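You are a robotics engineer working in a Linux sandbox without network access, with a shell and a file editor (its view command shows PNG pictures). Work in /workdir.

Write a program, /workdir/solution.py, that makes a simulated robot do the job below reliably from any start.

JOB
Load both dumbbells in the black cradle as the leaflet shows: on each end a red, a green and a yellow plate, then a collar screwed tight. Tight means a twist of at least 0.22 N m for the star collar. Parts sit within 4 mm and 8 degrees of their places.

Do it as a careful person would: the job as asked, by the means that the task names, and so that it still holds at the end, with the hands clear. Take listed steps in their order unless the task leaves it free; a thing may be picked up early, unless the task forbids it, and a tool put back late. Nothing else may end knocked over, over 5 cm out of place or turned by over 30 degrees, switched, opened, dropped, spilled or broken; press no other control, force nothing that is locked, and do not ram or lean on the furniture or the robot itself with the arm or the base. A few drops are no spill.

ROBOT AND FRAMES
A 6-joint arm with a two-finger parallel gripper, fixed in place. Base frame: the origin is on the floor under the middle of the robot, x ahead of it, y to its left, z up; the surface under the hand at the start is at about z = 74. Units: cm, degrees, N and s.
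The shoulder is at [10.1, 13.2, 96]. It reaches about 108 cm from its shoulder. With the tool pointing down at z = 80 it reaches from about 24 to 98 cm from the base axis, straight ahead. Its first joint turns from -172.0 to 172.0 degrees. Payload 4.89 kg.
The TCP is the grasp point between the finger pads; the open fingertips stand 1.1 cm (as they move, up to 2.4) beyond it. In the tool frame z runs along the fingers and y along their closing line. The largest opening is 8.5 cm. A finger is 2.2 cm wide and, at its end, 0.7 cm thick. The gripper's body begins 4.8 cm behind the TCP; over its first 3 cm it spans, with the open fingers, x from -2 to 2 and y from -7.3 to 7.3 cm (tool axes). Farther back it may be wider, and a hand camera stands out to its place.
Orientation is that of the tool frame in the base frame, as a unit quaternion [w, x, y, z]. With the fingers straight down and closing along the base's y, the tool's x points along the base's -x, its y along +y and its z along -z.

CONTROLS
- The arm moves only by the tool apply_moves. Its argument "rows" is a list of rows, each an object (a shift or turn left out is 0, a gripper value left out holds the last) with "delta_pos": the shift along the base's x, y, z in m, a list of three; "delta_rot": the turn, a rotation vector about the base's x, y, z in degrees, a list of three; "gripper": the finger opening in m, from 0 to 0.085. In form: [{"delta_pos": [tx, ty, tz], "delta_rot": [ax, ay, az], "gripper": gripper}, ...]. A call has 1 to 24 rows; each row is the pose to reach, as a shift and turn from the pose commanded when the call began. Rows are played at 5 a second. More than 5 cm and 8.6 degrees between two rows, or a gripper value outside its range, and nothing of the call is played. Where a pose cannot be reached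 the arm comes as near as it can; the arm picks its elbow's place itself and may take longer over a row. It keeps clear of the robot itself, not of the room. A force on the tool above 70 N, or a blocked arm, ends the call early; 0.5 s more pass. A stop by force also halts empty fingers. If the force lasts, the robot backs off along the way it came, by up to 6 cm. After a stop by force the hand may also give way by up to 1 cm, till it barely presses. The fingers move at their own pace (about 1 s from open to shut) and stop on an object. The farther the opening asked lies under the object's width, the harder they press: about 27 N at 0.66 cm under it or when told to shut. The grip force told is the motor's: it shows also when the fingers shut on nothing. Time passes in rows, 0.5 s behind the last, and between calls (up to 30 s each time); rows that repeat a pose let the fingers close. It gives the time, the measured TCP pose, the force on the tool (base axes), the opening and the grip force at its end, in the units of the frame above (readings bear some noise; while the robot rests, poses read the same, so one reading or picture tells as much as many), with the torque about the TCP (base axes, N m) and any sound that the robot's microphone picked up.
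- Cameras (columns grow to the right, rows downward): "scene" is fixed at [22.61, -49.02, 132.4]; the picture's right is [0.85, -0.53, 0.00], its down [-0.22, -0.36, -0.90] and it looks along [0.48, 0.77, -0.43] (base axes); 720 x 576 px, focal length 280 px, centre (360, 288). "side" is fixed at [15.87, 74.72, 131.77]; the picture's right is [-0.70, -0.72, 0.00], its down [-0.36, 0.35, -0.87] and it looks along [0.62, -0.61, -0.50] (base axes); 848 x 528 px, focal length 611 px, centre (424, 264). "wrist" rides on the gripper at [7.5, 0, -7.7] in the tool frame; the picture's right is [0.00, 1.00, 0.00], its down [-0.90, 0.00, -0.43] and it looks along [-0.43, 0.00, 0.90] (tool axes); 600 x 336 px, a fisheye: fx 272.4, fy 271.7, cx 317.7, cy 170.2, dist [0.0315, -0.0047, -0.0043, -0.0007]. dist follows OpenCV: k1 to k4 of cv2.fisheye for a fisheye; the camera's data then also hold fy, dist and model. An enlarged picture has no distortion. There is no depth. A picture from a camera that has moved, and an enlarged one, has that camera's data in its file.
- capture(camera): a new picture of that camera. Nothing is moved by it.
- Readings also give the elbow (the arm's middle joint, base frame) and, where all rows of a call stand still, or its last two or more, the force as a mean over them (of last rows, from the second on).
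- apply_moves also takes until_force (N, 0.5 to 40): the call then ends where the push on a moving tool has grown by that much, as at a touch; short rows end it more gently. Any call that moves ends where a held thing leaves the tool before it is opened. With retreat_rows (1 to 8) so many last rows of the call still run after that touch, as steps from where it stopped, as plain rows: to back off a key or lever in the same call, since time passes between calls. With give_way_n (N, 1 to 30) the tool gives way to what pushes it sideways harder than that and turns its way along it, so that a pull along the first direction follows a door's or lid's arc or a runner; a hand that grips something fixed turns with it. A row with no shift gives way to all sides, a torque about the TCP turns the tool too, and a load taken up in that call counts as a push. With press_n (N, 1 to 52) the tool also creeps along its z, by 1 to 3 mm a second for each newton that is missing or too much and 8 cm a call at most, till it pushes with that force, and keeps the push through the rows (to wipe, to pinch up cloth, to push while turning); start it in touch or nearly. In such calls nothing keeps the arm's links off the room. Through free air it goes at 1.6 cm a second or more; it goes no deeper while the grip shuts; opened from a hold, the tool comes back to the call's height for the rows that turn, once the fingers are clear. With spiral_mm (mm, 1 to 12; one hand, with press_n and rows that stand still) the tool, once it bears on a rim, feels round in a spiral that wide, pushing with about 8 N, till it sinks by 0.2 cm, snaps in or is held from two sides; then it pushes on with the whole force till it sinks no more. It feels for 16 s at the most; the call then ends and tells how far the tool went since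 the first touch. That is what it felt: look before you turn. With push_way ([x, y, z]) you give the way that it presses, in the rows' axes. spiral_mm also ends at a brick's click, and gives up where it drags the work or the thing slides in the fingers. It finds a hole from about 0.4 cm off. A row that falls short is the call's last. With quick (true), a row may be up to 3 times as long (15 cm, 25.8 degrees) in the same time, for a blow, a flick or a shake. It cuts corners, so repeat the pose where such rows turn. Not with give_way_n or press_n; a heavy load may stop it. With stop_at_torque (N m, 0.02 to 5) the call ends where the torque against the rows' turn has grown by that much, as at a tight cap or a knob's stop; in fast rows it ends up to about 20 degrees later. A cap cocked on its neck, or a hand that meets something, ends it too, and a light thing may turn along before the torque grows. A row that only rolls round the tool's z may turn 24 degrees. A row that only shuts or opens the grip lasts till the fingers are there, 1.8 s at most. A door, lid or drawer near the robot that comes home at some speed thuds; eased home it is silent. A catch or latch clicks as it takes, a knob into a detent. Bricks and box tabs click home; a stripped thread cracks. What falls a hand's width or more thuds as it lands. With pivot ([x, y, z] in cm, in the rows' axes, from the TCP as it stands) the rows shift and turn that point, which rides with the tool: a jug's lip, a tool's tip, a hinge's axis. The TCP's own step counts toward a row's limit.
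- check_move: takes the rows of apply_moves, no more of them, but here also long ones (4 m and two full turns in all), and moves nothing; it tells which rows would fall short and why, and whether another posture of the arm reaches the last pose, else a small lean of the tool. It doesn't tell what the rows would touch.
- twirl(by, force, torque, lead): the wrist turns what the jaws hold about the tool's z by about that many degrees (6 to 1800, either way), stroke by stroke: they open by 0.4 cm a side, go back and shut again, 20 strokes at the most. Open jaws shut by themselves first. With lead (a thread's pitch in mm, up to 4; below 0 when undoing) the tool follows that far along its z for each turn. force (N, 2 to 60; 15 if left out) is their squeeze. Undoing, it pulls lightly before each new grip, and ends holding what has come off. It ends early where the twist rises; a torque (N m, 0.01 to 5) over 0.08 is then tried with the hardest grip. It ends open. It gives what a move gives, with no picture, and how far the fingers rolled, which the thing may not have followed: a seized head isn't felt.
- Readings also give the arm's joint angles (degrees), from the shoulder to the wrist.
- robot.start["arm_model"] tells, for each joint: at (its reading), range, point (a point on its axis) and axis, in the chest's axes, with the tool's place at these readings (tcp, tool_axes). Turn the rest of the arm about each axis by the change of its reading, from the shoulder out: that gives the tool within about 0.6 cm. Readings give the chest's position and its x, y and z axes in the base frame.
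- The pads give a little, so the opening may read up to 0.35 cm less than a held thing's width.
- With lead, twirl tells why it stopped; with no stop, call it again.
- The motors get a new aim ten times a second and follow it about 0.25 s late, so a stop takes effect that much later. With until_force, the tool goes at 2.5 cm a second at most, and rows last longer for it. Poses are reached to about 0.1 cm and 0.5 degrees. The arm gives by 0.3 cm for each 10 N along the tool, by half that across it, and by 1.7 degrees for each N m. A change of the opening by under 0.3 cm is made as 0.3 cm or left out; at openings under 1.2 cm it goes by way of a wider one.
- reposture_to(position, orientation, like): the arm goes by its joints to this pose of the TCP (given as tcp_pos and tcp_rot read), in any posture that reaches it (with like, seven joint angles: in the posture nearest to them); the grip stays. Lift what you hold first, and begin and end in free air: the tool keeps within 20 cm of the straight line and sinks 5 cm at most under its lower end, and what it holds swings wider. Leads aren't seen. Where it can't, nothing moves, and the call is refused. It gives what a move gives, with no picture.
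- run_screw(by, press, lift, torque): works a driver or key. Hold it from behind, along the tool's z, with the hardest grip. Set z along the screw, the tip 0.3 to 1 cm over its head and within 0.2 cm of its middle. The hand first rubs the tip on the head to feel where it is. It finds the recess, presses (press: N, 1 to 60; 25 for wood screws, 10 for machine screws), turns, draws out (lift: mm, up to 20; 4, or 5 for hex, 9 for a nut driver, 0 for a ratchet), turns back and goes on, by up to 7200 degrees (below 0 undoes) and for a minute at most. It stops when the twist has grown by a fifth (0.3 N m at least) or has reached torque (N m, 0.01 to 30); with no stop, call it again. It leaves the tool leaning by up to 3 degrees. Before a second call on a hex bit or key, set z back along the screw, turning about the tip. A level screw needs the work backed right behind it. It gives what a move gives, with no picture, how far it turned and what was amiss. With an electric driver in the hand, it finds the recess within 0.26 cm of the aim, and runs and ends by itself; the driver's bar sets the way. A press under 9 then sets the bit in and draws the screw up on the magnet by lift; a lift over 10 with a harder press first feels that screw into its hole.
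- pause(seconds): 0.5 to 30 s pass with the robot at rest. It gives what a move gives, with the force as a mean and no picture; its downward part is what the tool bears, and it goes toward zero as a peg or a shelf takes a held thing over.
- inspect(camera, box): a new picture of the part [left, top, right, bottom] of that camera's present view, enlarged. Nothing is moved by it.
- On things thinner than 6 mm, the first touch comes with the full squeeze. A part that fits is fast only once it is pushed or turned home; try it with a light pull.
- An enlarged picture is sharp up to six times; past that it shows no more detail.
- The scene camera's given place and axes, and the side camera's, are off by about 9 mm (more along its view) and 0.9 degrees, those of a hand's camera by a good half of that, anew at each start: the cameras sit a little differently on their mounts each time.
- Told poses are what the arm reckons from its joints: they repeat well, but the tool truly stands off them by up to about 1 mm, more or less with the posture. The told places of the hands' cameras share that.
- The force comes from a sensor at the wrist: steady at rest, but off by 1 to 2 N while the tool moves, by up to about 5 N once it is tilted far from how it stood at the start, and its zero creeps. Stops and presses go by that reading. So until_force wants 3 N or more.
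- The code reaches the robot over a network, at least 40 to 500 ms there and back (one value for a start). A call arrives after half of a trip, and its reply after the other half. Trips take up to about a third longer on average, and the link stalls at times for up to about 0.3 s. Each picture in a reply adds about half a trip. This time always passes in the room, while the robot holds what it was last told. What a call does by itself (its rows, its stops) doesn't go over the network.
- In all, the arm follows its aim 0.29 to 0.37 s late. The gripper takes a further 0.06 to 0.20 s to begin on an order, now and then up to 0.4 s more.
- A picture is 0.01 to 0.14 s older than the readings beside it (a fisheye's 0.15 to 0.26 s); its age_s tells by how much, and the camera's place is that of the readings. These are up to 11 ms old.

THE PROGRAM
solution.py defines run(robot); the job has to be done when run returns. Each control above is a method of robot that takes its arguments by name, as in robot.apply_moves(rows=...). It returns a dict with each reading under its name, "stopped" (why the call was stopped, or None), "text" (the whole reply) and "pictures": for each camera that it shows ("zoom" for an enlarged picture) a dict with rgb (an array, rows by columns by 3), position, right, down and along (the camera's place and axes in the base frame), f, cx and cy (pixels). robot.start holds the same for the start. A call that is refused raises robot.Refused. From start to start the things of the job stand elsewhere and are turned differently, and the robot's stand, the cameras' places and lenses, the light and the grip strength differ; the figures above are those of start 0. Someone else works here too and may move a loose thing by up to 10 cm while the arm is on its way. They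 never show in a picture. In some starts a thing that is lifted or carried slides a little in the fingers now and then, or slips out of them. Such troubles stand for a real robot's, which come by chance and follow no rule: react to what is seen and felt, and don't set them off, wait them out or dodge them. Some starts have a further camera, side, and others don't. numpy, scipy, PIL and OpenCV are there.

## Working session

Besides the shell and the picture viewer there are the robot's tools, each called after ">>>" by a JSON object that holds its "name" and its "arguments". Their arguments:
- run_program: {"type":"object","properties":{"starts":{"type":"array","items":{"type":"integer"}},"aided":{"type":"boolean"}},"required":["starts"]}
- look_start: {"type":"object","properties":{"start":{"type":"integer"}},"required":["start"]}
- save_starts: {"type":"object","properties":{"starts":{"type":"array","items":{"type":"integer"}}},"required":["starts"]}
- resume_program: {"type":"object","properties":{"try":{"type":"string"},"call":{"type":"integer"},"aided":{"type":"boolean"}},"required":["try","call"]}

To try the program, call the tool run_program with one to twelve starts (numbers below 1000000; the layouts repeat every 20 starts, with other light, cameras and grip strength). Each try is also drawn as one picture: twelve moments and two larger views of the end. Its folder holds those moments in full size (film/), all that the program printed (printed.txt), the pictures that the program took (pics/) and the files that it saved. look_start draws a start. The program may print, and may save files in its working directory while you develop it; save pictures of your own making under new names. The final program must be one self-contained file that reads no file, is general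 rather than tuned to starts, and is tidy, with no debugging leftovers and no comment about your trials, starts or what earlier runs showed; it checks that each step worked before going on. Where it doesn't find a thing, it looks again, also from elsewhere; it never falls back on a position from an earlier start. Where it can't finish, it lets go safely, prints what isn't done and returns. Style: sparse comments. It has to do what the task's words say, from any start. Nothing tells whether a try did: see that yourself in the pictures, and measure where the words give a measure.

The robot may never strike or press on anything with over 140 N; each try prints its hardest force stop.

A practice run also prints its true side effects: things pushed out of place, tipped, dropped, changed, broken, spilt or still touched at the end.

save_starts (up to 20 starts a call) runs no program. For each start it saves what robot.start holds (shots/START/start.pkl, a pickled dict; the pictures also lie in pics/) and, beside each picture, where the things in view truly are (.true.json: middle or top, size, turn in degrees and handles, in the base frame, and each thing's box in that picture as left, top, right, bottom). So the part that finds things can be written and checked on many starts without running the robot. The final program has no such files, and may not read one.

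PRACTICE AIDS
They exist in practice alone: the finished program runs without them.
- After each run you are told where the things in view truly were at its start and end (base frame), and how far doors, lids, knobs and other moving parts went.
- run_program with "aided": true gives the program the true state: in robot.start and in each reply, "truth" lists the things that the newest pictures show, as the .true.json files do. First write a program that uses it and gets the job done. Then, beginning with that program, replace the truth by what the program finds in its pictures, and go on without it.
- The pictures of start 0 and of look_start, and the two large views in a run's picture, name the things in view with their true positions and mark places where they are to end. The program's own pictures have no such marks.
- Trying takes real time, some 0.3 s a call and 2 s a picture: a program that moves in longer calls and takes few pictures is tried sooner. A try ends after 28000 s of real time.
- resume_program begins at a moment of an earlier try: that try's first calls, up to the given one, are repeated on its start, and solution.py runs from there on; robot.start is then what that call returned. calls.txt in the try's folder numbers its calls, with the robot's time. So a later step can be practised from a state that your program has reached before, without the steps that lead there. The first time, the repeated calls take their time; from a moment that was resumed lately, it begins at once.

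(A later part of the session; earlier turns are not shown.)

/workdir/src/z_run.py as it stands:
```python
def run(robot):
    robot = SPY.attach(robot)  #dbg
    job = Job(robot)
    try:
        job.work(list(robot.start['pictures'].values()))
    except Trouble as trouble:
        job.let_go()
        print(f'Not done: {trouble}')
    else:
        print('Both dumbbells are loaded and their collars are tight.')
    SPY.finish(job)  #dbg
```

```bash
cd /workdir && ls . src dev runs | head -100 && cat build.sh && cat src/a_base.py src/b_view.py src/c_fit.py
```

```text
.:
__pycache__
build.sh
dev
pics
runs
shots
solution.py
src
start0
summ.py

dev:
base0.py
cal.pkl
cr.npy
cr2.npy
dbg.py
ed.py
ex1.py
ex2.py
ex3.py
ex4.py
ex5.py
ex5h.py
ex6.py
ex7.py
ex8.py
exh.py
fitcr.py
fitcr2.py
fitp.py
kin0.py
lib.py
mont.py
reach.py
survey.py
t1.py
t10.py
t11.py
t12.py
t13.py
t14.py
t15.py
t16.py
t2.py
t3.py
t4.py
t5.py
t6.py
t7.py
t8.py
t9.py
tri.py
vis0.py

runs:
002_start10
003_start0
004_start0
005_start0
006_start0
007_start0
008_start0
009_start0
010_start0
011_start1
011_start10
011_start11
011_start12
011_start14
011_start15
011_start2
011_start3
011_start5
011_start6
011_start8
011_start9
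012_start5
012_start9
013_start5
013_start9

src:
a_base.py
b_view.py
c_fit.py
d_find.py
e_arm.py
f_room.py
g_bench.py
h_job.py
z_run.py
#!/bin/bash
cd /workdir
if [ "$1" = final ]; then cat src/*.py | grep -v '#dbg$' > solution.py; else cat src/[a-y]_*.py dev/dbg.py ${2:-src/z_run.py} > solution.py; fi
python3 -m py_compile solution.py && wc -l solution.py
"""Loads two dumbbells in their cradle: bars, red, green and yellow plates, then the collars.

Lengths are in cm, angles in degrees. All work is done in the bench frame: its origin is on the
table top under the middle of the cradle, x points away from the robot and y runs along the bars.
"""
from dataclasses import dataclass

import cv2
import numpy as np
from scipy import ndimage
from scipy.spatial import ConvexHull
from scipy.spatial.transform import Rotation

X, Y, Z = np.eye(3)
DOWN = np.diag([-1.0, 1.0, -1.0])
TABLE_GUESS = 74.0
CAMERA_AT = np.array([7.5, 0.0, -7.7])
CAMERA_TILT = 25.5
WIDE_ZOOM, PLATE_ZOOM, COLLAR_ZOOM = [190, 0, 446, 230], [198, 76, 438, 336], [208, 116, 428, 336]
SAFE_Z, COLLAR_LEAN = 23.0, 55.0

BAR_X, AXIS_Z = 7.0, 10.5
BAR_HALF, FLANGE_D, BAR_LYING_Z = 13.1, 6.8, 2.1
BAR_WIDTHS, COLLAR_WIDTHS = (2.3, 3.1), (4.8, 6.1)
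RACK_X, RACK_Y, RACK_FLOOR = 7.5, (19.5, 41.5), 0.6
COLLAR_H, COLLAR_TIPS, COLLAR_FLATS = 1.8, 5.75, 5.2
COLLAR_START, COLLAR_SEAT, PITCH = 13.25, 11.5, 0.6


@dataclass(frozen=True)
class Plate:
    colour: str
    radius: float
    thick: float
    seat: float
    release: float
    tips: float


RED = Plate('red', 5.75, 1.4, 7.5, 7.5, 2.8)
GREEN = Plate('green', 4.95, 1.3, 8.85, 11.0, 2.4)
YELLOW = Plate('yellow', 3.95, 1.1, 10.05, 11.9, 1.8)
PLATES = (RED, GREEN, YELLOW)
ENDS = [(x, side) for side in (1, -1) for x in (BAR_X, -BAR_X)]


class Trouble(Exception):
    """A step did not work out."""


def vec(*values):
    return np.array(values, float)


def unit(v):
    return v / (np.linalg.norm(v) + 1e-12)


def rot(axis, degrees):
    return Rotation.from_rotvec(unit(np.asarray(axis, float)) * degrees, degrees=True).as_matrix()


def turn_between(a, b):
    return Rotation.from_matrix(b @ a.T).as_rotvec(degrees=True)


def wrap(angle, period):
    return (angle + period / 2) % period - period / 2


class Frame:
    def __init__(self, origin=(0, 0, TABLE_GUESS), yaw=0.0):
        self.origin, self.yaw, self.R = np.array(origin, float), yaw, rot(Z, yaw)

    def local(self, p):
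        return (np.asarray(p, float) - self.origin) @ self.R

    def world(self, p):
        return np.asarray(p, float) @ self.R.T + self.origin

    def moved(self, shift, yaw=0.0):
        return Frame(self.world(shift), self.yaw + yaw)


# ---------------------------------------------------------------- pictures

class View:
    """A picture with its camera, placed in a frame; eye is the camera's mounting error."""

    def __init__(self, picture, frame, eye=np.zeros(6), fingers=()):
        self.fingers = fingers
        self.rgb = np.ascontiguousarray(picture['rgb'])
        self.h, self.w = self.rgb.shape[:2]
        u, _, vt = np.linalg.svd(np.array([picture[k] for k in ('right', 'down', 'along')], float))
        self.told = frame.local(picture['position']), u @ vt @ frame.R
        self.f = vec(picture['f'], picture.get('fy', picture['f']))
        self.centre = vec(picture['cx'], picture['cy']) - 0.5
        self.dist = picture['dist'] if picture.get('model') == 'fisheye' else None
        self.mount(eye)

    def mount(self, eye):
        place, axes = self.told
        self.place = place + eye[:3] @ axes
        self.axes = Rotation.from_rotvec(eye[3:], degrees=True).as_matrix().T @ axes

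    def rebase(self, shift, yaw):
        step = Frame(shift, yaw)
        self.told = step.local(self.told[0]), self.told[1] @ step.R
        self.fingers = [step.local(part) for part in self.fingers]

    def project(self, points):
        q = (np.asarray(points, float) - self.place) @ self.axes.T
        if self.dist is None:
            return q[..., :2] / np.maximum(q[..., 2:], 1e-2) * self.f + self.centre
        r = np.hypot(q[..., 0], q[..., 1]) + 1e-9
        t = np.arctan2(r, q[..., 2])
        bent = t * (1 + t * t * np.polyval(self.dist[::-1], np.minimum(t, 1.4) ** 2))
        return q[..., :2] * (bent / r)[..., None] * self.f + self.centre

    def inside(self, uv, margin=0):
        return ((uv >= margin) & (uv <= vec(self.w, self.h) - 1 - margin)).all(-1)

    def read(self, image, points):
        """Values of an image of this view at a 2-D array of points; zero outside."""
        uv = np.clip(self.project(points), -1e4, 1e4).astype(np.float32)
        return cv2.remap(image, uv[..., 0], uv[..., 1], cv2.INTER_LINEAR)


def channels(rgb, blur=0.7):
    return cv2.GaussianBlur(rgb.astype(np.float32), (0, 0), blur).transpose(2, 0, 1) + 6


def ramp(value, low, high):
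    return np.clip((value - low) / (high - low), 0, 1).astype(np.float32)


def colour_map(rgb, colour):
    r, g, b = channels(rgb)
    if colour == 'red':
        return ramp(r / np.maximum(g, b), 1.6, 2.2)
    if colour == 'green':
        return ramp(g / np.maximum(r, 0.9 * b), 1.15, 1.5)
    return ramp(np.minimum(r, g) / b, 1.9, 2.8) * ramp(g / r, 0.55, 0.68)


def grid(xs, ys, z):
    x, y = np.meshgrid(xs, ys, indexing='ij')
    return np.dstack([x, y, np.full_like(x, z)])


def find_bench(pictures, frame=Frame()):
    """Rough bench frame from the two rows of plates and the dark cradle between them."""
    xs, ys, half = np.arange(-40.0, 170), np.arange(-150.0, 151), 50
    red, green, dark, light = np.zeros((4, len(xs), len(ys)), np.float32)
    for picture in pictures:
        view = View(picture, frame)
        value = channels(view.rgb)[0]
        level = np.percentile(value, 92)
        red += view.read(colour_map(view.rgb, 'red'), grid(xs, ys, 7.0))
        green += view.read(colour_map(view.rgb, 'green'), grid(xs, ys, 6.0))
        dark += view.read(ramp(value / level, 0.6, 0.35), grid(xs, ys, 0.5))
        light += view.read(ramp(value / level, 0.45, 0.7), grid(xs, ys, 0.0))
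    maps = [m / len(pictures) for m in (red, green, dark, light)]
    cells = grid(np.arange(-half, half + 1.0), np.arange(-half, half + 1.0), 0)
    best = 0.0, None
    for yaw in np.arange(-90.0, 90.1, 2.5):
        x, y, _ = (cells @ rot(Z, yaw)).transpose(2, 0, 1)

        def mean(image, region):
            return np.maximum(cv2.filter2D(image, -1, region.astype(np.float32) / region.sum()), 0)

        score = mean(maps[2], (abs(x) < 11) & (abs(y) < 6)) ** 2
        score *= mean(maps[3], (x > -22) & (x < 12) & (abs(y) < 16) & ((abs(y) > 8) | (x < -13)))
        for side in (-1, 1):
            rack = (abs(x - RACK_X) < 4) & (side * y > RACK_Y[0] - 1) & (side * y < RACK_Y[1] + 1)
            score *= np.sqrt(mean(maps[0], rack) * mean(maps[1], rack))
        i, j = np.unravel_index(score.argmax(), score.shape)
        if score[i, j] > best[0]:
            best = float(score[i, j]), frame.moved((xs[i], ys[j], 0), yaw)
    return best


# ---------------------------------------------------------------- shapes and outline fitting

def box(centre, size):
    corners = np.array([[i, j, k] for i in (-.5, .5) for j in (-.5, .5) for k in (-.5, .5)])
    return corners * size + centre


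def lathe(profile, count=40):
    """Corners of a convex body round the y axis, from (y, radius) pairs."""
    angles = np.arange(count) * 2 * np.pi / count
    return np.concatenate([np.c_[r * np.cos(angles), np.full(count, y), r * np.sin(angles)] for y, r in profile])


def cradle_parts():
    parts = [box((0, 0, 0.365), (22.97, 12.98, 0.33))]
    for x in (-BAR_X, BAR_X):
        for y in (-4.9, 4.9):
            parts.append(box((x, y, 4.2), (2.68, 1.48, 7.3)))
            section = ((0, 7.83), (2.68, 7.83), (2.68, 10.78), (2.23, 10.78), (0, 8.55))
            parts += [np.array([(x + side * a, y + b, z) for a, z in section for b in (-0.78, 0.78)])
                      for side in (-1, 1)]
    return parts


def plate_part(plate, count=72):
    r, t, edge = plate.radius, plate.thick / 2, 0.2
    return lathe([(-t, r - edge), (edge - t, r), (t - edge, r), (t, r - edge)], count)


def bar_parts():
    rod = lathe([(-BAR_HALF, 1.05), (0.2 - BAR_HALF, 1.25), (BAR_HALF - 0.2, 1.25), (BAR_HALF, 1.05)], 24)
    flanges = [lathe([(side * 6.0, 2.42), (side * FLANGE_D, 2.42)], 6) for side in (-1, 1)]
    return [rod, lathe([(-6, 1.4), (6, 1.4)], 24), *flanges]


def bar_shine():
    """The part of a bar that looks like steel from above; its flanks mirror the table."""
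    rod = lathe([(-BAR_HALF, 0.7), (0.2 - BAR_HALF, 0.92), (BAR_HALF - 0.2, 0.92), (BAR_HALF, 0.7)], 16)
    flanges = [box((0, side * 6.4, 1.55), (2.5, 0.8, 1.1)) for side in (-1, 1)]
    return [rod, lathe([(-6, 1.17), (6, 1.17)], 16), *flanges]


def collar_parts():
    """A collar round the z axis, with a knob on the x axis."""
    h, upright = COLLAR_H / 2, rot(X, 90)
    knob = lathe([(-h, 0.4), (0.2 - h, 0.58), (h - 0.2, 0.58), (h, 0.4)], 16) @ upright.T + 2.3 * X
    return [lathe([(-h, 2.1), (h, 2.1)]) @ upright.T] + [knob @ rot(Z, 60 * k).T for k in range(6)]


def finger_parts(opening):
    """Both fingers in the tool frame, a little oversize."""
    w, tip = opening / 2, fingertip(opening)
    pad = box((0, w + 0.4, tip - 1.9), (2.4, 1.0, 4.0))
    link = np.r_[box((0, w + 1.7, tip - 4.4), (3.0, 3.4, 2.4)), box((0, 3.7, -7.5), (4.2, 6.4, 2))]
    return [part * (1, side, 1) for part in (pad, link) for side in (-1, 1)]


def paint(view, parts):
    mask = np.zeros((view.h, view.w), np.uint8)
    for part in parts:
        corners = np.round(np.clip(view.project(part), -1e4, 1e4) * 16).astype(np.int32)
        cv2.fillConvexPoly(mask, cv2.convexHull(corners), 1, shift=4)
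    return mask


def outline(view, parts, cover=(), gap=5.0):
    """Points on the free outline of convex parts: each as two corners and a share, with its normal."""
    corners = np.concatenate(parts)
    uv = view.project(corners).astype(np.float32)
    rows, first = [], 0
    for part in parts:
        a = first + cv2.convexHull(uv[first:first + len(part)], returnPoints=False)[:, 0]
        b = np.roll(a, -1)
        side = uv[b] - uv[a]
        length = np.linalg.norm(side, axis=1) + 1e-9
        normal = np.c_[side[:, 1], -side[:, 0]] / length[:, None]
        normal *= np.sign(((uv[a] - uv[a].mean(0)) * normal).sum(1))[:, None]
        walked = np.r_[0, np.cumsum(length)]
        at = np.arange(gap / 2, min(walked[-1], 6000), gap)
        k = np.searchsorted(walked, at, 'right') - 1
        rows.append((a[k], b[k], (at - walked[k]) / length[k], normal[k]))
        first += len(part)
    a, b, share, normal = map(np.concatenate, zip(*rows))
    points = view.project(corners[a] + (corners[b] - corners[a]) * share[:, None])
    free, taken = view.inside(points, 4), paint(view, [*parts, *cover])
    for step in (1.6, 4.5):
        u, v = np.clip(np.round(points + normal * step).astype(int), 0, [view.w - 1, view.h - 1]).T
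        free &= taken[v, u] == 0
    return a[free], b[free], share[free], normal[free], points[free]


def find_edges(image, points, normals, reach):
    """Offset and height of the strongest rise along each normal."""
    steps = np.arange(-reach - 1, reach + 1.01, 0.5)
    across = normals[:, ::-1] * (-1, 1)
    profile = 0
    for shift in (-1.5, 0, 1.5):
        uv = ((points + shift * across)[:, None] + normals[:, None] * steps[:, None]).astype(np.float32)
        profile = profile + cv2.remap(image, uv[..., 0], uv[..., 1], cv2.INTER_LINEAR, None, cv2.BORDER_REPLICATE) / 3
    rise, steps, i = profile[:, 4:] - profile[:, :-4], steps[2:-2], np.arange(len(points))
    k = np.argmax(rise * np.exp(-0.5 * (steps / reach) ** 2), 1)
    for _ in range(2):
        k = np.clip(k, 1, len(steps) - 2)
        k = k + (rise[i, k + 1] > rise[i, k]) - (rise[i, k - 1] > rise[i, k]).astype(int)
    k = np.clip(k, 1, len(steps) - 2)
    before, peak, after = rise[i, k - 1], rise[i, k], rise[i, k + 1]
    return steps[k] + np.clip(0.25 * (before - after) / np.minimum(before - 2 * peak + after, -1e-6), -.5, .5), peak


def fit_outline(shape, start, spread, views, images, reaches, floor, cover=()):
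    """Fits shape(x) to edges that rise outward in the images; gives x and the share of outline found."""
    start, spread = np.array(start, float), np.array(spread, float)
    x, found = start.copy(), 0.0
    for reach in reaches:
        parts, seen = shape(x), []
        for view, image in zip(views, images):
            a, b, share, normals, points = outline(view, parts, [*view.fingers, *cover])
            if len(a):
                offset, height = find_edges(image, points, normals, reach)
                seen.append((view, a, b, share[:, None], normals, points + normals * offset[:, None], height))
        if not seen:
            return x, 0.0

        def misses(values):
            corners = np.concatenate(shape(values))
            return np.concatenate([((view.project(corners[a] * (1 - t) + corners[b] * t) - edge) * n).sum(1)
                                   for view, a, b, t, n, edge, _ in seen])

        trust = ramp(np.concatenate([s[-1] for s in seen]), 0.5 * floor, 1.5 * floor)
        miss, step = misses(x), np.zeros(len(x))
        J = np.stack([(misses(x + nudge) - miss) / 1e-3 for nudge in np.eye(len(x)) * 1e-3], 1)
        for _ in range(8):
            weight = 0.1 * trust / (1 + ((miss + J @ step) / (0.15 * reach + 0.3)) ** 2)
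            step = -np.linalg.solve(J.T @ (J * weight[:, None]) + np.diag(spread ** -2),
                                    J.T @ (weight * miss) + (x - start) / spread ** 2)
        x = x + step
        found = float((trust * (abs(miss + J @ step) < 1.5)).mean())
    return x, found


def placed(parts, p, R=np.eye(3)):
    return [part @ R.T + p for part in parts]


def brightness(view):
    value = channels(view.rgb, 0.6).mean(0)
    return value / np.percentile(value, 80)
```

```bash
cd /workdir && cat src/d_find.py
```

```text
# ---------------------------------------------------------------- finding things

def rough_cradle(view):
    """Shift and turn of the cradle's dark base in a view from above."""
    span = np.arange(-24, 24.01, 0.25)
    image = np.minimum(view.read(brightness(view), grid(span, span, 0.6)), 1)
    best = -np.inf, None
    for yaw in np.arange(-12.0, 12.1):
        x, y, _ = (grid(span[32:-32], span[32:-32], 0) @ rot(Z, yaw)).transpose(2, 0, 1)
        edge = np.maximum(abs(x) - 11.5, abs(y) - 6.5)
        template = (abs(edge - 0.6) < 0.6).astype(np.float32) - (abs(edge + 0.6) < 0.6)
        score = cv2.matchTemplate(image, template, cv2.TM_CCOEFF_NORMED)
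        i, j = np.unravel_index(score.argmax(), score.shape)
        best = max(best, (score[i, j], (span[i + 64], span[j + 64], 0.0, yaw)))
    return best


def calibrate(views, eye, reaches):
    """Pose of the cradle and mounting error of the wrist camera, from views of the cradle all round."""
    parts, images = cradle_parts(), [brightness(view) for view in views]

    def shape(x):
        for view in views:
            view.mount(x[4:])
        return placed(parts, x[:3], rot(Z, x[3]))

    spread = [3, 3, 0.15, 3, 0.6, 0.6, 1.2, 0.6, 0.6, 0.6]
    x, found = fit_outline(shape, [0, 0, 0, 0, *eye], spread, views, images, reaches, 0.12)
    return x[:3], x[3], x[4:], found


def warmth(view):
    r, _, b = channels(view.rgb)
    return np.log(r / b)


def table_warmth(view):
    points = grid(np.arange(-24, 0, 0.5), np.arange(-40, 40, 0.5), 0)
    values = view.read(warmth(view), points)[view.inside(view.project(points), 5)]
    return float(np.percentile(values, 60)) + 0.01


def surfaces(view, wood):
    """Maps of bare steel and of the wooden table, told apart by their warmth."""
    r, g, b = channels(view.rgb)
    cold, tint = wood - np.log(r / b), abs(np.log(g * g / r / b))
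    plain = ramp(tint, 0.5, 0.3) * (1 - paint(view, view.fingers))
    return ramp(cold, 0.08, 0.22) * plain, ramp(abs(cold), 0.2, 0.08) * plain * ramp(r, 25, 40)


class Plan:
    """Steel and table as a view shows them, laid out flat at one height."""
    cell = 0.25
    xs, ys = np.arange(-42, 36, cell), np.arange(-58, 58, cell)

    def __init__(self, view, wood, z):
        self.steel, self.table = (view.read(m, grid(self.xs, self.ys, z)) for m in surfaces(view, wood))

    def patch(self, half):
        span = np.arange(-half, half + 0.01, self.cell)
        return grid(span, span, 0)

    @staticmethod
    def mean(image, region):
        return cv2.filter2D(image, -1, region.astype(np.float32) / region.sum(), borderType=cv2.BORDER_CONSTANT)

    def peaks(self, score, least, apart):
        tops = (score >= least) & (score == ndimage.maximum_filter(score, int(apart / self.cell)))
        return [(score[i, j], i, j) for i, j in np.argwhere(tops)]


def spot_collars(view, wood):
    """Likely collars lying on the table, as (score, position)."""
    plan = Plan(view, wood, 1.4)
    r = np.linalg.norm(plan.patch(4), axis=2)
    ring = plan.mean(plan.steel, (r > 1.45) & (r < 2.1))
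    score = (ring - plan.mean(plan.steel, r < 0.6)) * plan.mean(plan.table, (r > 3.1) & (r < 4))
    return [(s, vec(plan.xs[i], plan.ys[j], COLLAR_H / 2)) for s, i, j in plan.peaks(score, 0.52, 6)]


def spot_bars(view, wood):
    """Likely bars lying on the table, as (score, position, yaw)."""
    plan, yaws, scores = Plan(view, wood, BAR_LYING_Z), np.arange(-90, 90, 4.0), []
    for yaw in yaws:
        x, y, _ = abs(plan.patch(15) @ rot(Z, yaw)).transpose(2, 0, 1)
        score = plan.mean(plan.steel, (x < 0.9) & (y < 12.5)) ** 2
        for side in (-1, 1):
            across = side * (plan.patch(15) @ rot(Z, yaw))[..., 0]
            score *= np.sqrt(plan.mean(plan.table, (across > 1.9) & (across < 3.2) & (y < 12.5)).clip(0))
        scores.append(score * (1 - 0.3 * plan.mean(plan.steel, (x < 0.9) & (y > 13.3) & (y < 14.8))))
    best, which = np.max(scores, 0), np.argmax(scores, 0)
    return [(s, vec(plan.xs[i], plan.ys[j], BAR_LYING_Z), yaws[which[i, j]]) for s, i, j in plan.peaks(best, 0.6, 14)]


def fit_lying(view, wood, parts, p, yaw, reaches, cover=()):
    """Position, yaw and share found of a steel part on the table."""
    def shape(x):
        return placed(parts, (x[0], x[1], p[2]), rot(Z, x[2]))

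    image = ramp(warmth(view), wood - 0.4, wood + 0.03)
    x, found = fit_outline(shape, [p[0], p[1], yaw], [1, 1, 15], [view], [image], reaches, 0.15, cover)
    return vec(x[0], x[1], p[2]), x[2], found


def knob_yaw(view, image, p, R=np.eye(3)):
    """Turn of a collar's knobs and how clearly they show."""
    angles = np.radians(np.arange(0, 360, 3.0))
    ring = np.array([np.c_[r * np.cos(angles), r * np.sin(angles), 0 * angles + 0.6] for r in (2.4, 2.55, 2.7)])
    wave = (view.read(image, ring @ R.T + p) * np.exp(6j * angles)).mean()
    return np.degrees(np.angle(wave)) / 6, abs(wave)


def fit_collar(view, wood, p):
    yaw, clear = knob_yaw(view, surfaces(view, wood)[0], p)
    p, yaw, found = fit_lying(view, wood, collar_parts(), p, yaw, (5, 3, 2, 2))
    return p, yaw, found, clear


def spot_plates(view, plate, side):
    """Likely places of plates of one colour in a rack, as (score, position)."""
    image, body, scores = colour_map(view.rgb, plate.colour), plate_part(plate), []
    ys = side * np.arange(RACK_Y[0] - 2, RACK_Y[1] + 2.1, 0.25)
    arc = np.radians(np.arange(-75, 30, 5.0))
    rim = np.c_[np.sin(arc), 0 * arc, np.cos(arc)] * plate.radius + (RACK_X, 0, RACK_FLOOR + plate.radius)
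    seen = view.read(image, rim + ys[:, None, None] * Y).mean(1)
    for y in ys:
        mask = paint(view, [body + (RACK_X, y, RACK_FLOOR + plate.radius)])
        border = cv2.dilate(mask, np.ones((7, 7), np.uint8)) - mask
        scores.append(cv2.mean(image, mask)[0] - cv2.mean(image, border)[0])
    scores = np.array(scores) * seen
    tops = (scores > 0.3) & (scores == ndimage.maximum_filter(scores, 23))
    return [(s, vec(RACK_X, y, RACK_FLOOR + plate.radius)) for s, y in zip(scores[tops], ys[tops])]


def spot_on_bar(view, plate, x, side):
    """The place along a bar's end where a plate's colour shows most."""
    arc, ys = np.radians(np.arange(-60, 40, 4.0)), side * np.arange(6, 14, 0.1)
    rim = np.c_[np.sin(arc), 0 * arc, np.cos(arc)] * plate.radius + (x, 0, AXIS_Z - 0.1)
    seen = view.read(colour_map(view.rgb, plate.colour), rim + ys[:, None, None] * Y).mean(1)
    return vec(x, ys[ndimage.uniform_filter1d(seen, int(plate.thick * 10) | 1).argmax()], AXIS_Z - 0.1)


def fit_plate(view, plate, p, R, spread, reaches):
    """Centre, axes and share found of a plate whose axis is near R's y."""
    body = plate_part(plate)

    def axes(x):
        return R @ rot(X, x[3]) @ rot(Z, x[4])

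    x, found = fit_outline(lambda x: placed([body], x[:3], axes(x)), [*p, 0, 0], spread, [view],
                           [-plate_shade(view, plate)], reaches, 0.15)
    return x[:3], axes(x), found


def plate_shade(view, plate):
    r, g, b = np.log(channels(view.rgb))
    if plate.colour == 'red':
        return ramp(r - g, 0.15, 1.1)
    if plate.colour == 'green':
        return ramp(g - r, -0.05, 0.7)
    return ramp(g - b, 0.2, 1.2) * ramp(g - r, -0.7, -0.4)


def find_leaflet(view, wood):
    """Middle of the foot of the leaflet's board behind the cradle, and its yaw."""
    plan, best = Plan(view, wood, 0), (-1, None, None)
    allowed = (plan.xs[:, None] > 11) & (abs(plan.ys) < 20)
    for yaw in np.arange(-30, 31, 2.0):
        x, y, _ = (plan.patch(21) @ rot(Z, yaw)).transpose(2, 0, 1)
        front, board = ((side * x > 0.1) & (side * x < 1.3) & (abs(y) < 21) for side in (-1, 1))
        score = (plan.mean(plan.table, front) - plan.mean(plan.table, board)) * allowed
        i, j = np.unravel_index(score.argmax(), score.shape)
        if score[i, j] > best[0]:
            best = score[i, j], vec(plan.xs[i], plan.ys[j], 0), yaw
    return best
```

```bash
cd /workdir && cat src/e_arm.py src/f_room.py
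```

```text
# ---------------------------------------------------------------- arm

def fingertip(opening):
    """How far the fingertips stand beyond the TCP."""
    return 2.4 - 5.7 * (1 - np.sqrt(1 - ((opening / 2 - 0.62) / 5.7) ** 2))


def hand(yaw, lean=0.0, roll=0.0):
    """Tool axes: fingers down, leaning so that the camera rises (lean) or sideways (roll)."""
    return rot(Z, yaw) @ rot(Y, lean) @ rot(X, roll) @ DOWN


def split_yaw(R):
    _, _, z, w = Rotation.from_matrix(R @ DOWN).as_quat()
    yaw = wrap(np.degrees(2 * np.arctan2(z, w)), 360)
    return yaw, Rotation.from_matrix(rot(Z, -yaw) @ R @ DOWN).as_rotvec()


def blend(a, b, t):
    """Orientation between a and b that never winds the wrist through its back."""
    (yaw_a, swing_a), (yaw_b, swing_b) = split_yaw(a), split_yaw(b)
    swing = Rotation.from_rotvec(swing_a + t * (swing_b - swing_a)).as_matrix()
    return rot(Z, yaw_a + t * (yaw_b - yaw_a)) @ swing @ DOWN


class Kinematics:
    def __init__(self, start):
        model = start['arm_model']
        self.used = [i for i, axis in enumerate(model['axis']) if np.any(axis)]
        chest = np.array(start['chest axes'], float).T
        origin = np.array(start['chest position'], float)
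        self.zero = np.array(model['at'])[self.used]
        self.low, self.high = np.array(model['range'])[self.used].T + [[3], [-3]]
        self.points = np.array(model['point'])[self.used] @ chest.T + origin
        self.axes = np.array([unit(chest @ model['axis'][i]) for i in self.used])
        self.tcp, self.tool = chest @ model['tcp'] + origin, chest @ np.array(model['tool_axes']).T

    def forward(self, q):
        turns = Rotation.from_rotvec(self.axes * (q - self.zero)[:, None], degrees=True).as_matrix()
        R, t, points, axes = np.eye(3), np.zeros(3), [], []
        for turn, point, axis in zip(turns, self.points, self.axes):
            points.append(R @ point + t)
            axes.append(R @ axis)
            R, t = R @ turn, t + R @ (point - turn @ point)
        return R @ self.tcp + t, R @ self.tool, np.array(points), np.array(axes)

    def inverse(self, p, R, q):
        for _ in range(40):
            tcp, tool, points, axes = self.forward(q)
            error = np.r_[p - tcp, 30 * np.radians(turn_between(tool, R))]
            if np.linalg.norm(error) < 0.05:
                return q
            J = np.r_[np.cross(axes, tcp - points).T, 30 * axes.T]
            step = np.degrees(np.linalg.solve(J.T @ J + 0.5 * np.eye(len(q)), J.T @ error))
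            q = np.clip(q + step * min(1, 25 / abs(step).max()), self.low, self.high)
        return None


class Arm:
    """Moves the tool in the bench frame. p and R are the pose aimed at, at and axes the measured one."""

    def __init__(self, robot):
        self.robot, self.frame, self.eye = robot, Frame(), np.zeros(6)
        self.kinematics = Kinematics(robot.start)
        self.read(robot.start)
        self.sync()

    def read(self, reply):
        self.reply = reply
        w, x, y, z = reply['tcp_rot']
        self.at = self.frame.local(reply['tcp_pos'])
        self.axes = self.frame.R.T @ Rotation.from_quat([x, y, z, w]).as_matrix()
        self.force = np.array(reply.get('mean force', reply['wrist_force'])) @ self.frame.R
        self.torque = np.array(reply['ft_torque']) @ self.frame.R
        self.opening = reply['gripper_width']

    def sync(self):
        self.p, self.R = self.at.copy(), self.axes.copy()

    def use_frame(self, frame):
        self.frame = frame
        self.read(self.reply)
        self.sync()

    def joints(self, p, R):
        """Joint angles for a pose, or None where it is out of easy reach."""
        p, R = self.frame.world(p), self.frame.R @ R
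        q = self.kinematics.zero.copy()
        tcp, tool = self.kinematics.forward(q)[:2]
        q[0] += np.degrees(np.arctan2(p[1], p[0]) - np.arctan2(tcp[1], tcp[0]))
        q[-1] += q[0] - self.kinematics.zero[0] - split_yaw(R)[0] + split_yaw(tool)[0]
        q = self.kinematics.inverse(p, R, q)
        return q if q is not None and q[2] < 148 else None

    def play(self, poses, **options):
        """Plays (p, R, opening) poses; tells whether all of them ran."""
        for first in range(0, len(poses), 24):
            chunk, rows = poses[first:first + 24], []
            for p, R, opening in chunk:
                rows.append({'delta_pos': (self.frame.R @ (p - self.p) / 100).tolist(),
                             'delta_rot': (self.frame.R @ turn_between(self.R, R)).tolist()})
                if opening is not None:
                    rows[-1]['gripper'] = opening / 100
            self.read(self.robot.apply_moves(rows=rows, **options))
            if self.reply['stopped']:
                self.sync()
                return False
            self.p, self.R = chunk[-1][:2]
        return True

    def line(self, start, end, opening=None, step=4.0):
        """Rows from one (p, R) to another, easing in and out."""
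        (p0, R0), (p1, R1) = start, end
        turn = sum(np.linalg.norm(turn_between(blend(R0, R1, t), blend(R0, R1, t + 0.25)))
                   for t in (0, 0.25, 0.5, 0.75))
        length = max(np.linalg.norm(p1 - p0) / step, turn / 7.5)
        count = int(np.ceil(length + (1.5 if length > 1.5 else 1e-6)))
        speed = np.minimum(np.minimum(np.arange(count) + 1, count - np.arange(count)) / 2, 1)
        return [(p0 + t * (p1 - p0), blend(R0, R1, t), opening) for t in np.cumsum(speed) / speed.sum()]

    def move(self, p=None, R=None, opening=None, step=4.0, rest=0, **options):
        end = self.p if p is None else np.array(p, float), self.R if R is None else R
        poses = self.line((self.p, self.R), end, opening, step)
        return self.play(poses + poses[-1:] * rest, **options)

    def go(self, p=None, R=None, opening=None, step=4.0, rest=1):
        """A move through free air."""
        if not self.move(p, R, opening, step, rest):
            raise Trouble(self.reply['stopped'])
        self.sync()

    def overhead(self, p, R, height=SAFE_Z):
        """The point above p, drawn in toward the robot as far as reach demands."""
        inward = unit((self.frame.local(self.kinematics.points[0]) - p) * (1, 1, 0))
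        for pull in range(0, 13, 2):
            point = vec(*p[:2], max(height, p[2])) + pull * inward
            if self.joints(point, R) is not None:
                break
        return point

    def travel(self, p, R, opening=None, height=SAFE_Z, rest=1):
        """Up, across and down to a pose."""
        if self.p[2] < height - 1:
            self.go(self.overhead(self.p, self.R, height), rest=0)
        if p[2] < height - 1:
            self.go(self.overhead(p, R, height), R, opening, rest=0)
        self.go(p, R, opening, rest=rest)

    def grip(self, opening):
        self.play([(self.p, self.R, opening)] * 4)

    def press(self, p, limit, step):
        """Moves toward p till the push has grown to about the limit; gives that push."""
        way, free, push = unit(p - self.p), self.force.copy(), 0.0
        for _ in range(5):
            there = self.move(p, step=step, rest=2, until_force=max(limit - push, 3.0))
            push = float((free - self.force) @ way)
            if there or push > 0.7 * limit or self.opening < 0.3:
                break
        return push

    def view(self, box=None):
        """A new wrist picture, whole or enlarged."""
        if box is None:
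            picture = self.robot.capture(camera='wrist')['pictures']['wrist']
        else:
            picture = self.robot.inspect(camera='wrist', box=box)['pictures']['zoom']
        return View(picture, self.frame, self.eye, placed(finger_parts(self.opening), self.at, self.axes))


# ---------------------------------------------------------------- room for the hand

def hand_balls(opening):
    """Balls (x, y, z, radius) that cover the gripper and its camera, in the tool frame."""
    w, tip = opening / 2, fingertip(opening)
    half = [(x, w + 0.35, z, 0.5) for x in (-0.7, 0.7) for z in tip - np.arange(0.4, 3.8, 0.8)]
    half += [(x, y, z, r) for x in (-0.7, 0.7) for y, z, r in (
        (w + 1.0, tip - 4.2, 1.0), (w + 2.0, tip - 5.3, 1.2), (4.2 + 0.35 * w, -5.4, 1.7), (4.6 + 0.25 * w, -8, 1.8))]
    body = [(0, 0, z, 4.5) for z in (-9.5, -13, -16.5, -20)] + [(8.2, 0, -9.2, 3), (5, 0, -12, 2.5), (-5, 0, -10, 2)]
    return np.array(half + [(x, -y, z, r) for x, y, z, r in half] + body)


def wrist_balls(arm, q):
    """Balls that cover the wrist joints and the forearm, in the bench frame."""
    tcp, tool, points, axes = arm.kinematics.forward(q)
    last = tcp - 24.2 * tool[:, 2]
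    middle = last + axes[4] * ((points[3] - last) @ axes[4])
    first = middle + axes[3] * (((points[0] - middle) @ axes[3]))
    elbow = points[2] + axes[3] * ((first - points[2]) @ axes[3])
    links = ((tcp - 20 * tool[:, 2], last), (last, middle), (middle, first), (first, (first + elbow) / 2))
    centres = np.concatenate([np.linspace(a, b + 1.5 * unit(b - a), 5) for a, b in links])
    return np.c_[arm.frame.local(centres), np.full(len(centres), 4.7)]


class Room:
    """Convex obstacles, and how far the arm keeps from them."""

    def __init__(self, arm, parts):
        self.arm = arm
        self.hulls = [np.unique(ConvexHull(part).equations.round(4), axis=0) for part in parts]

    def gap(self, balls):
        return min(((balls[:, :3] @ h[:, :3].T + h[:, 3]).max(1) - balls[:, 3]).min() for h in self.hulls)

    def clearance(self, path, R, opening, least_ball=0.0):
        """Least gap along a path of TCP positions; minus infinity where the arm can't follow it."""
        hand_cover = hand_balls(opening)
        hand_cover = hand_cover[hand_cover[:, 3] > least_ball]
        hand_cover[:, :3] = hand_cover[:, :3] @ R.T
        balls = []
        for p in path:
            q = self.arm.joints(p, R)
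            if q is None:
                return -np.inf
            balls.append(wrist_balls(self.arm, q))
        for a, b in zip(path, path[1:]):
            balls += [hand_cover + (*p, 0) for p in np.linspace(a, b, int(np.linalg.norm(b - a) / 1.5) + 2)]
        balls = np.concatenate(balls)
        bulky = balls[balls[:, 3] > 1.5]
        return min(self.gap(balls), (bulky[:, 2] - bulky[:, 3]).min())


@dataclass
class Grasp:
    p: np.ndarray
    R: np.ndarray
    hold: np.ndarray
    opening: float
    near: np.ndarray
    worth: float


def best_grasp(room, centre, options):
    """The roomiest of the options (R, hold, opening, way back, cost), or None."""
    best = None
    for R, hold, opening, way, cost in sorted(options, key=lambda option: option[-1]):
        if best and best.worth >= 1.5 - cost:
            break
        p = centre - R @ hold
        grasp = Grasp(p, R, hold, opening, p + 9 * way, 0.0)
        gap = room.clearance([p, grasp.near, room.arm.overhead(grasp.near, R)], R, opening)
        grasp.worth = min(gap, 1.5) - cost
        if gap > 0.15 and (best is None or grasp.worth > best.worth):
            best = grasp
    return best


def bar_options(yaw):
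    for turn in (90, -90):
        for roll in (0, 8, -8, 16, -16):
            for opening in (5.5, 4.2):
                sink = (opening / 2 + 0.7) * np.sin(np.radians(abs(roll)))
                hold = vec(0, 0, fingertip(2.8) - (BAR_LYING_Z - 0.5 - sink))
                yield hand(wrap(yaw + turn, 360), 0, roll), hold, opening, Z, abs(roll) / 40 + (5.5 - opening) / 8


def collar_hold(lean):
    """Centre of a collar in the tool frame, when a finger's low corner just clears the table."""
    R = hand(0, lean)
    corner = vec(-1.1 if lean >= 0 else 1.1, 0, fingertip(COLLAR_TIPS))
    aside = 1.1 * (1 - abs(lean) / 45) * (-1 if lean >= 0 else 1)
    return corner + vec(aside, 0, COLLAR_H / 2 - 0.3) @ R


def collar_options(yaw, leans, turns, prefer=0.0):
    for lean in leans:
        for turn in turns:
            heading = wrap(yaw + turn, 360)
            R, cost = hand(heading, lean), abs(heading - prefer) / 900 + abs(lean) / 300 * (len(leans) > 1)
            for way in (Z, -R[:, 2])[:1 + (abs(lean) > 20)]:
                yield R, collar_hold(lean), 7.0, way, cost + 0.1 * (way is not Z)
```

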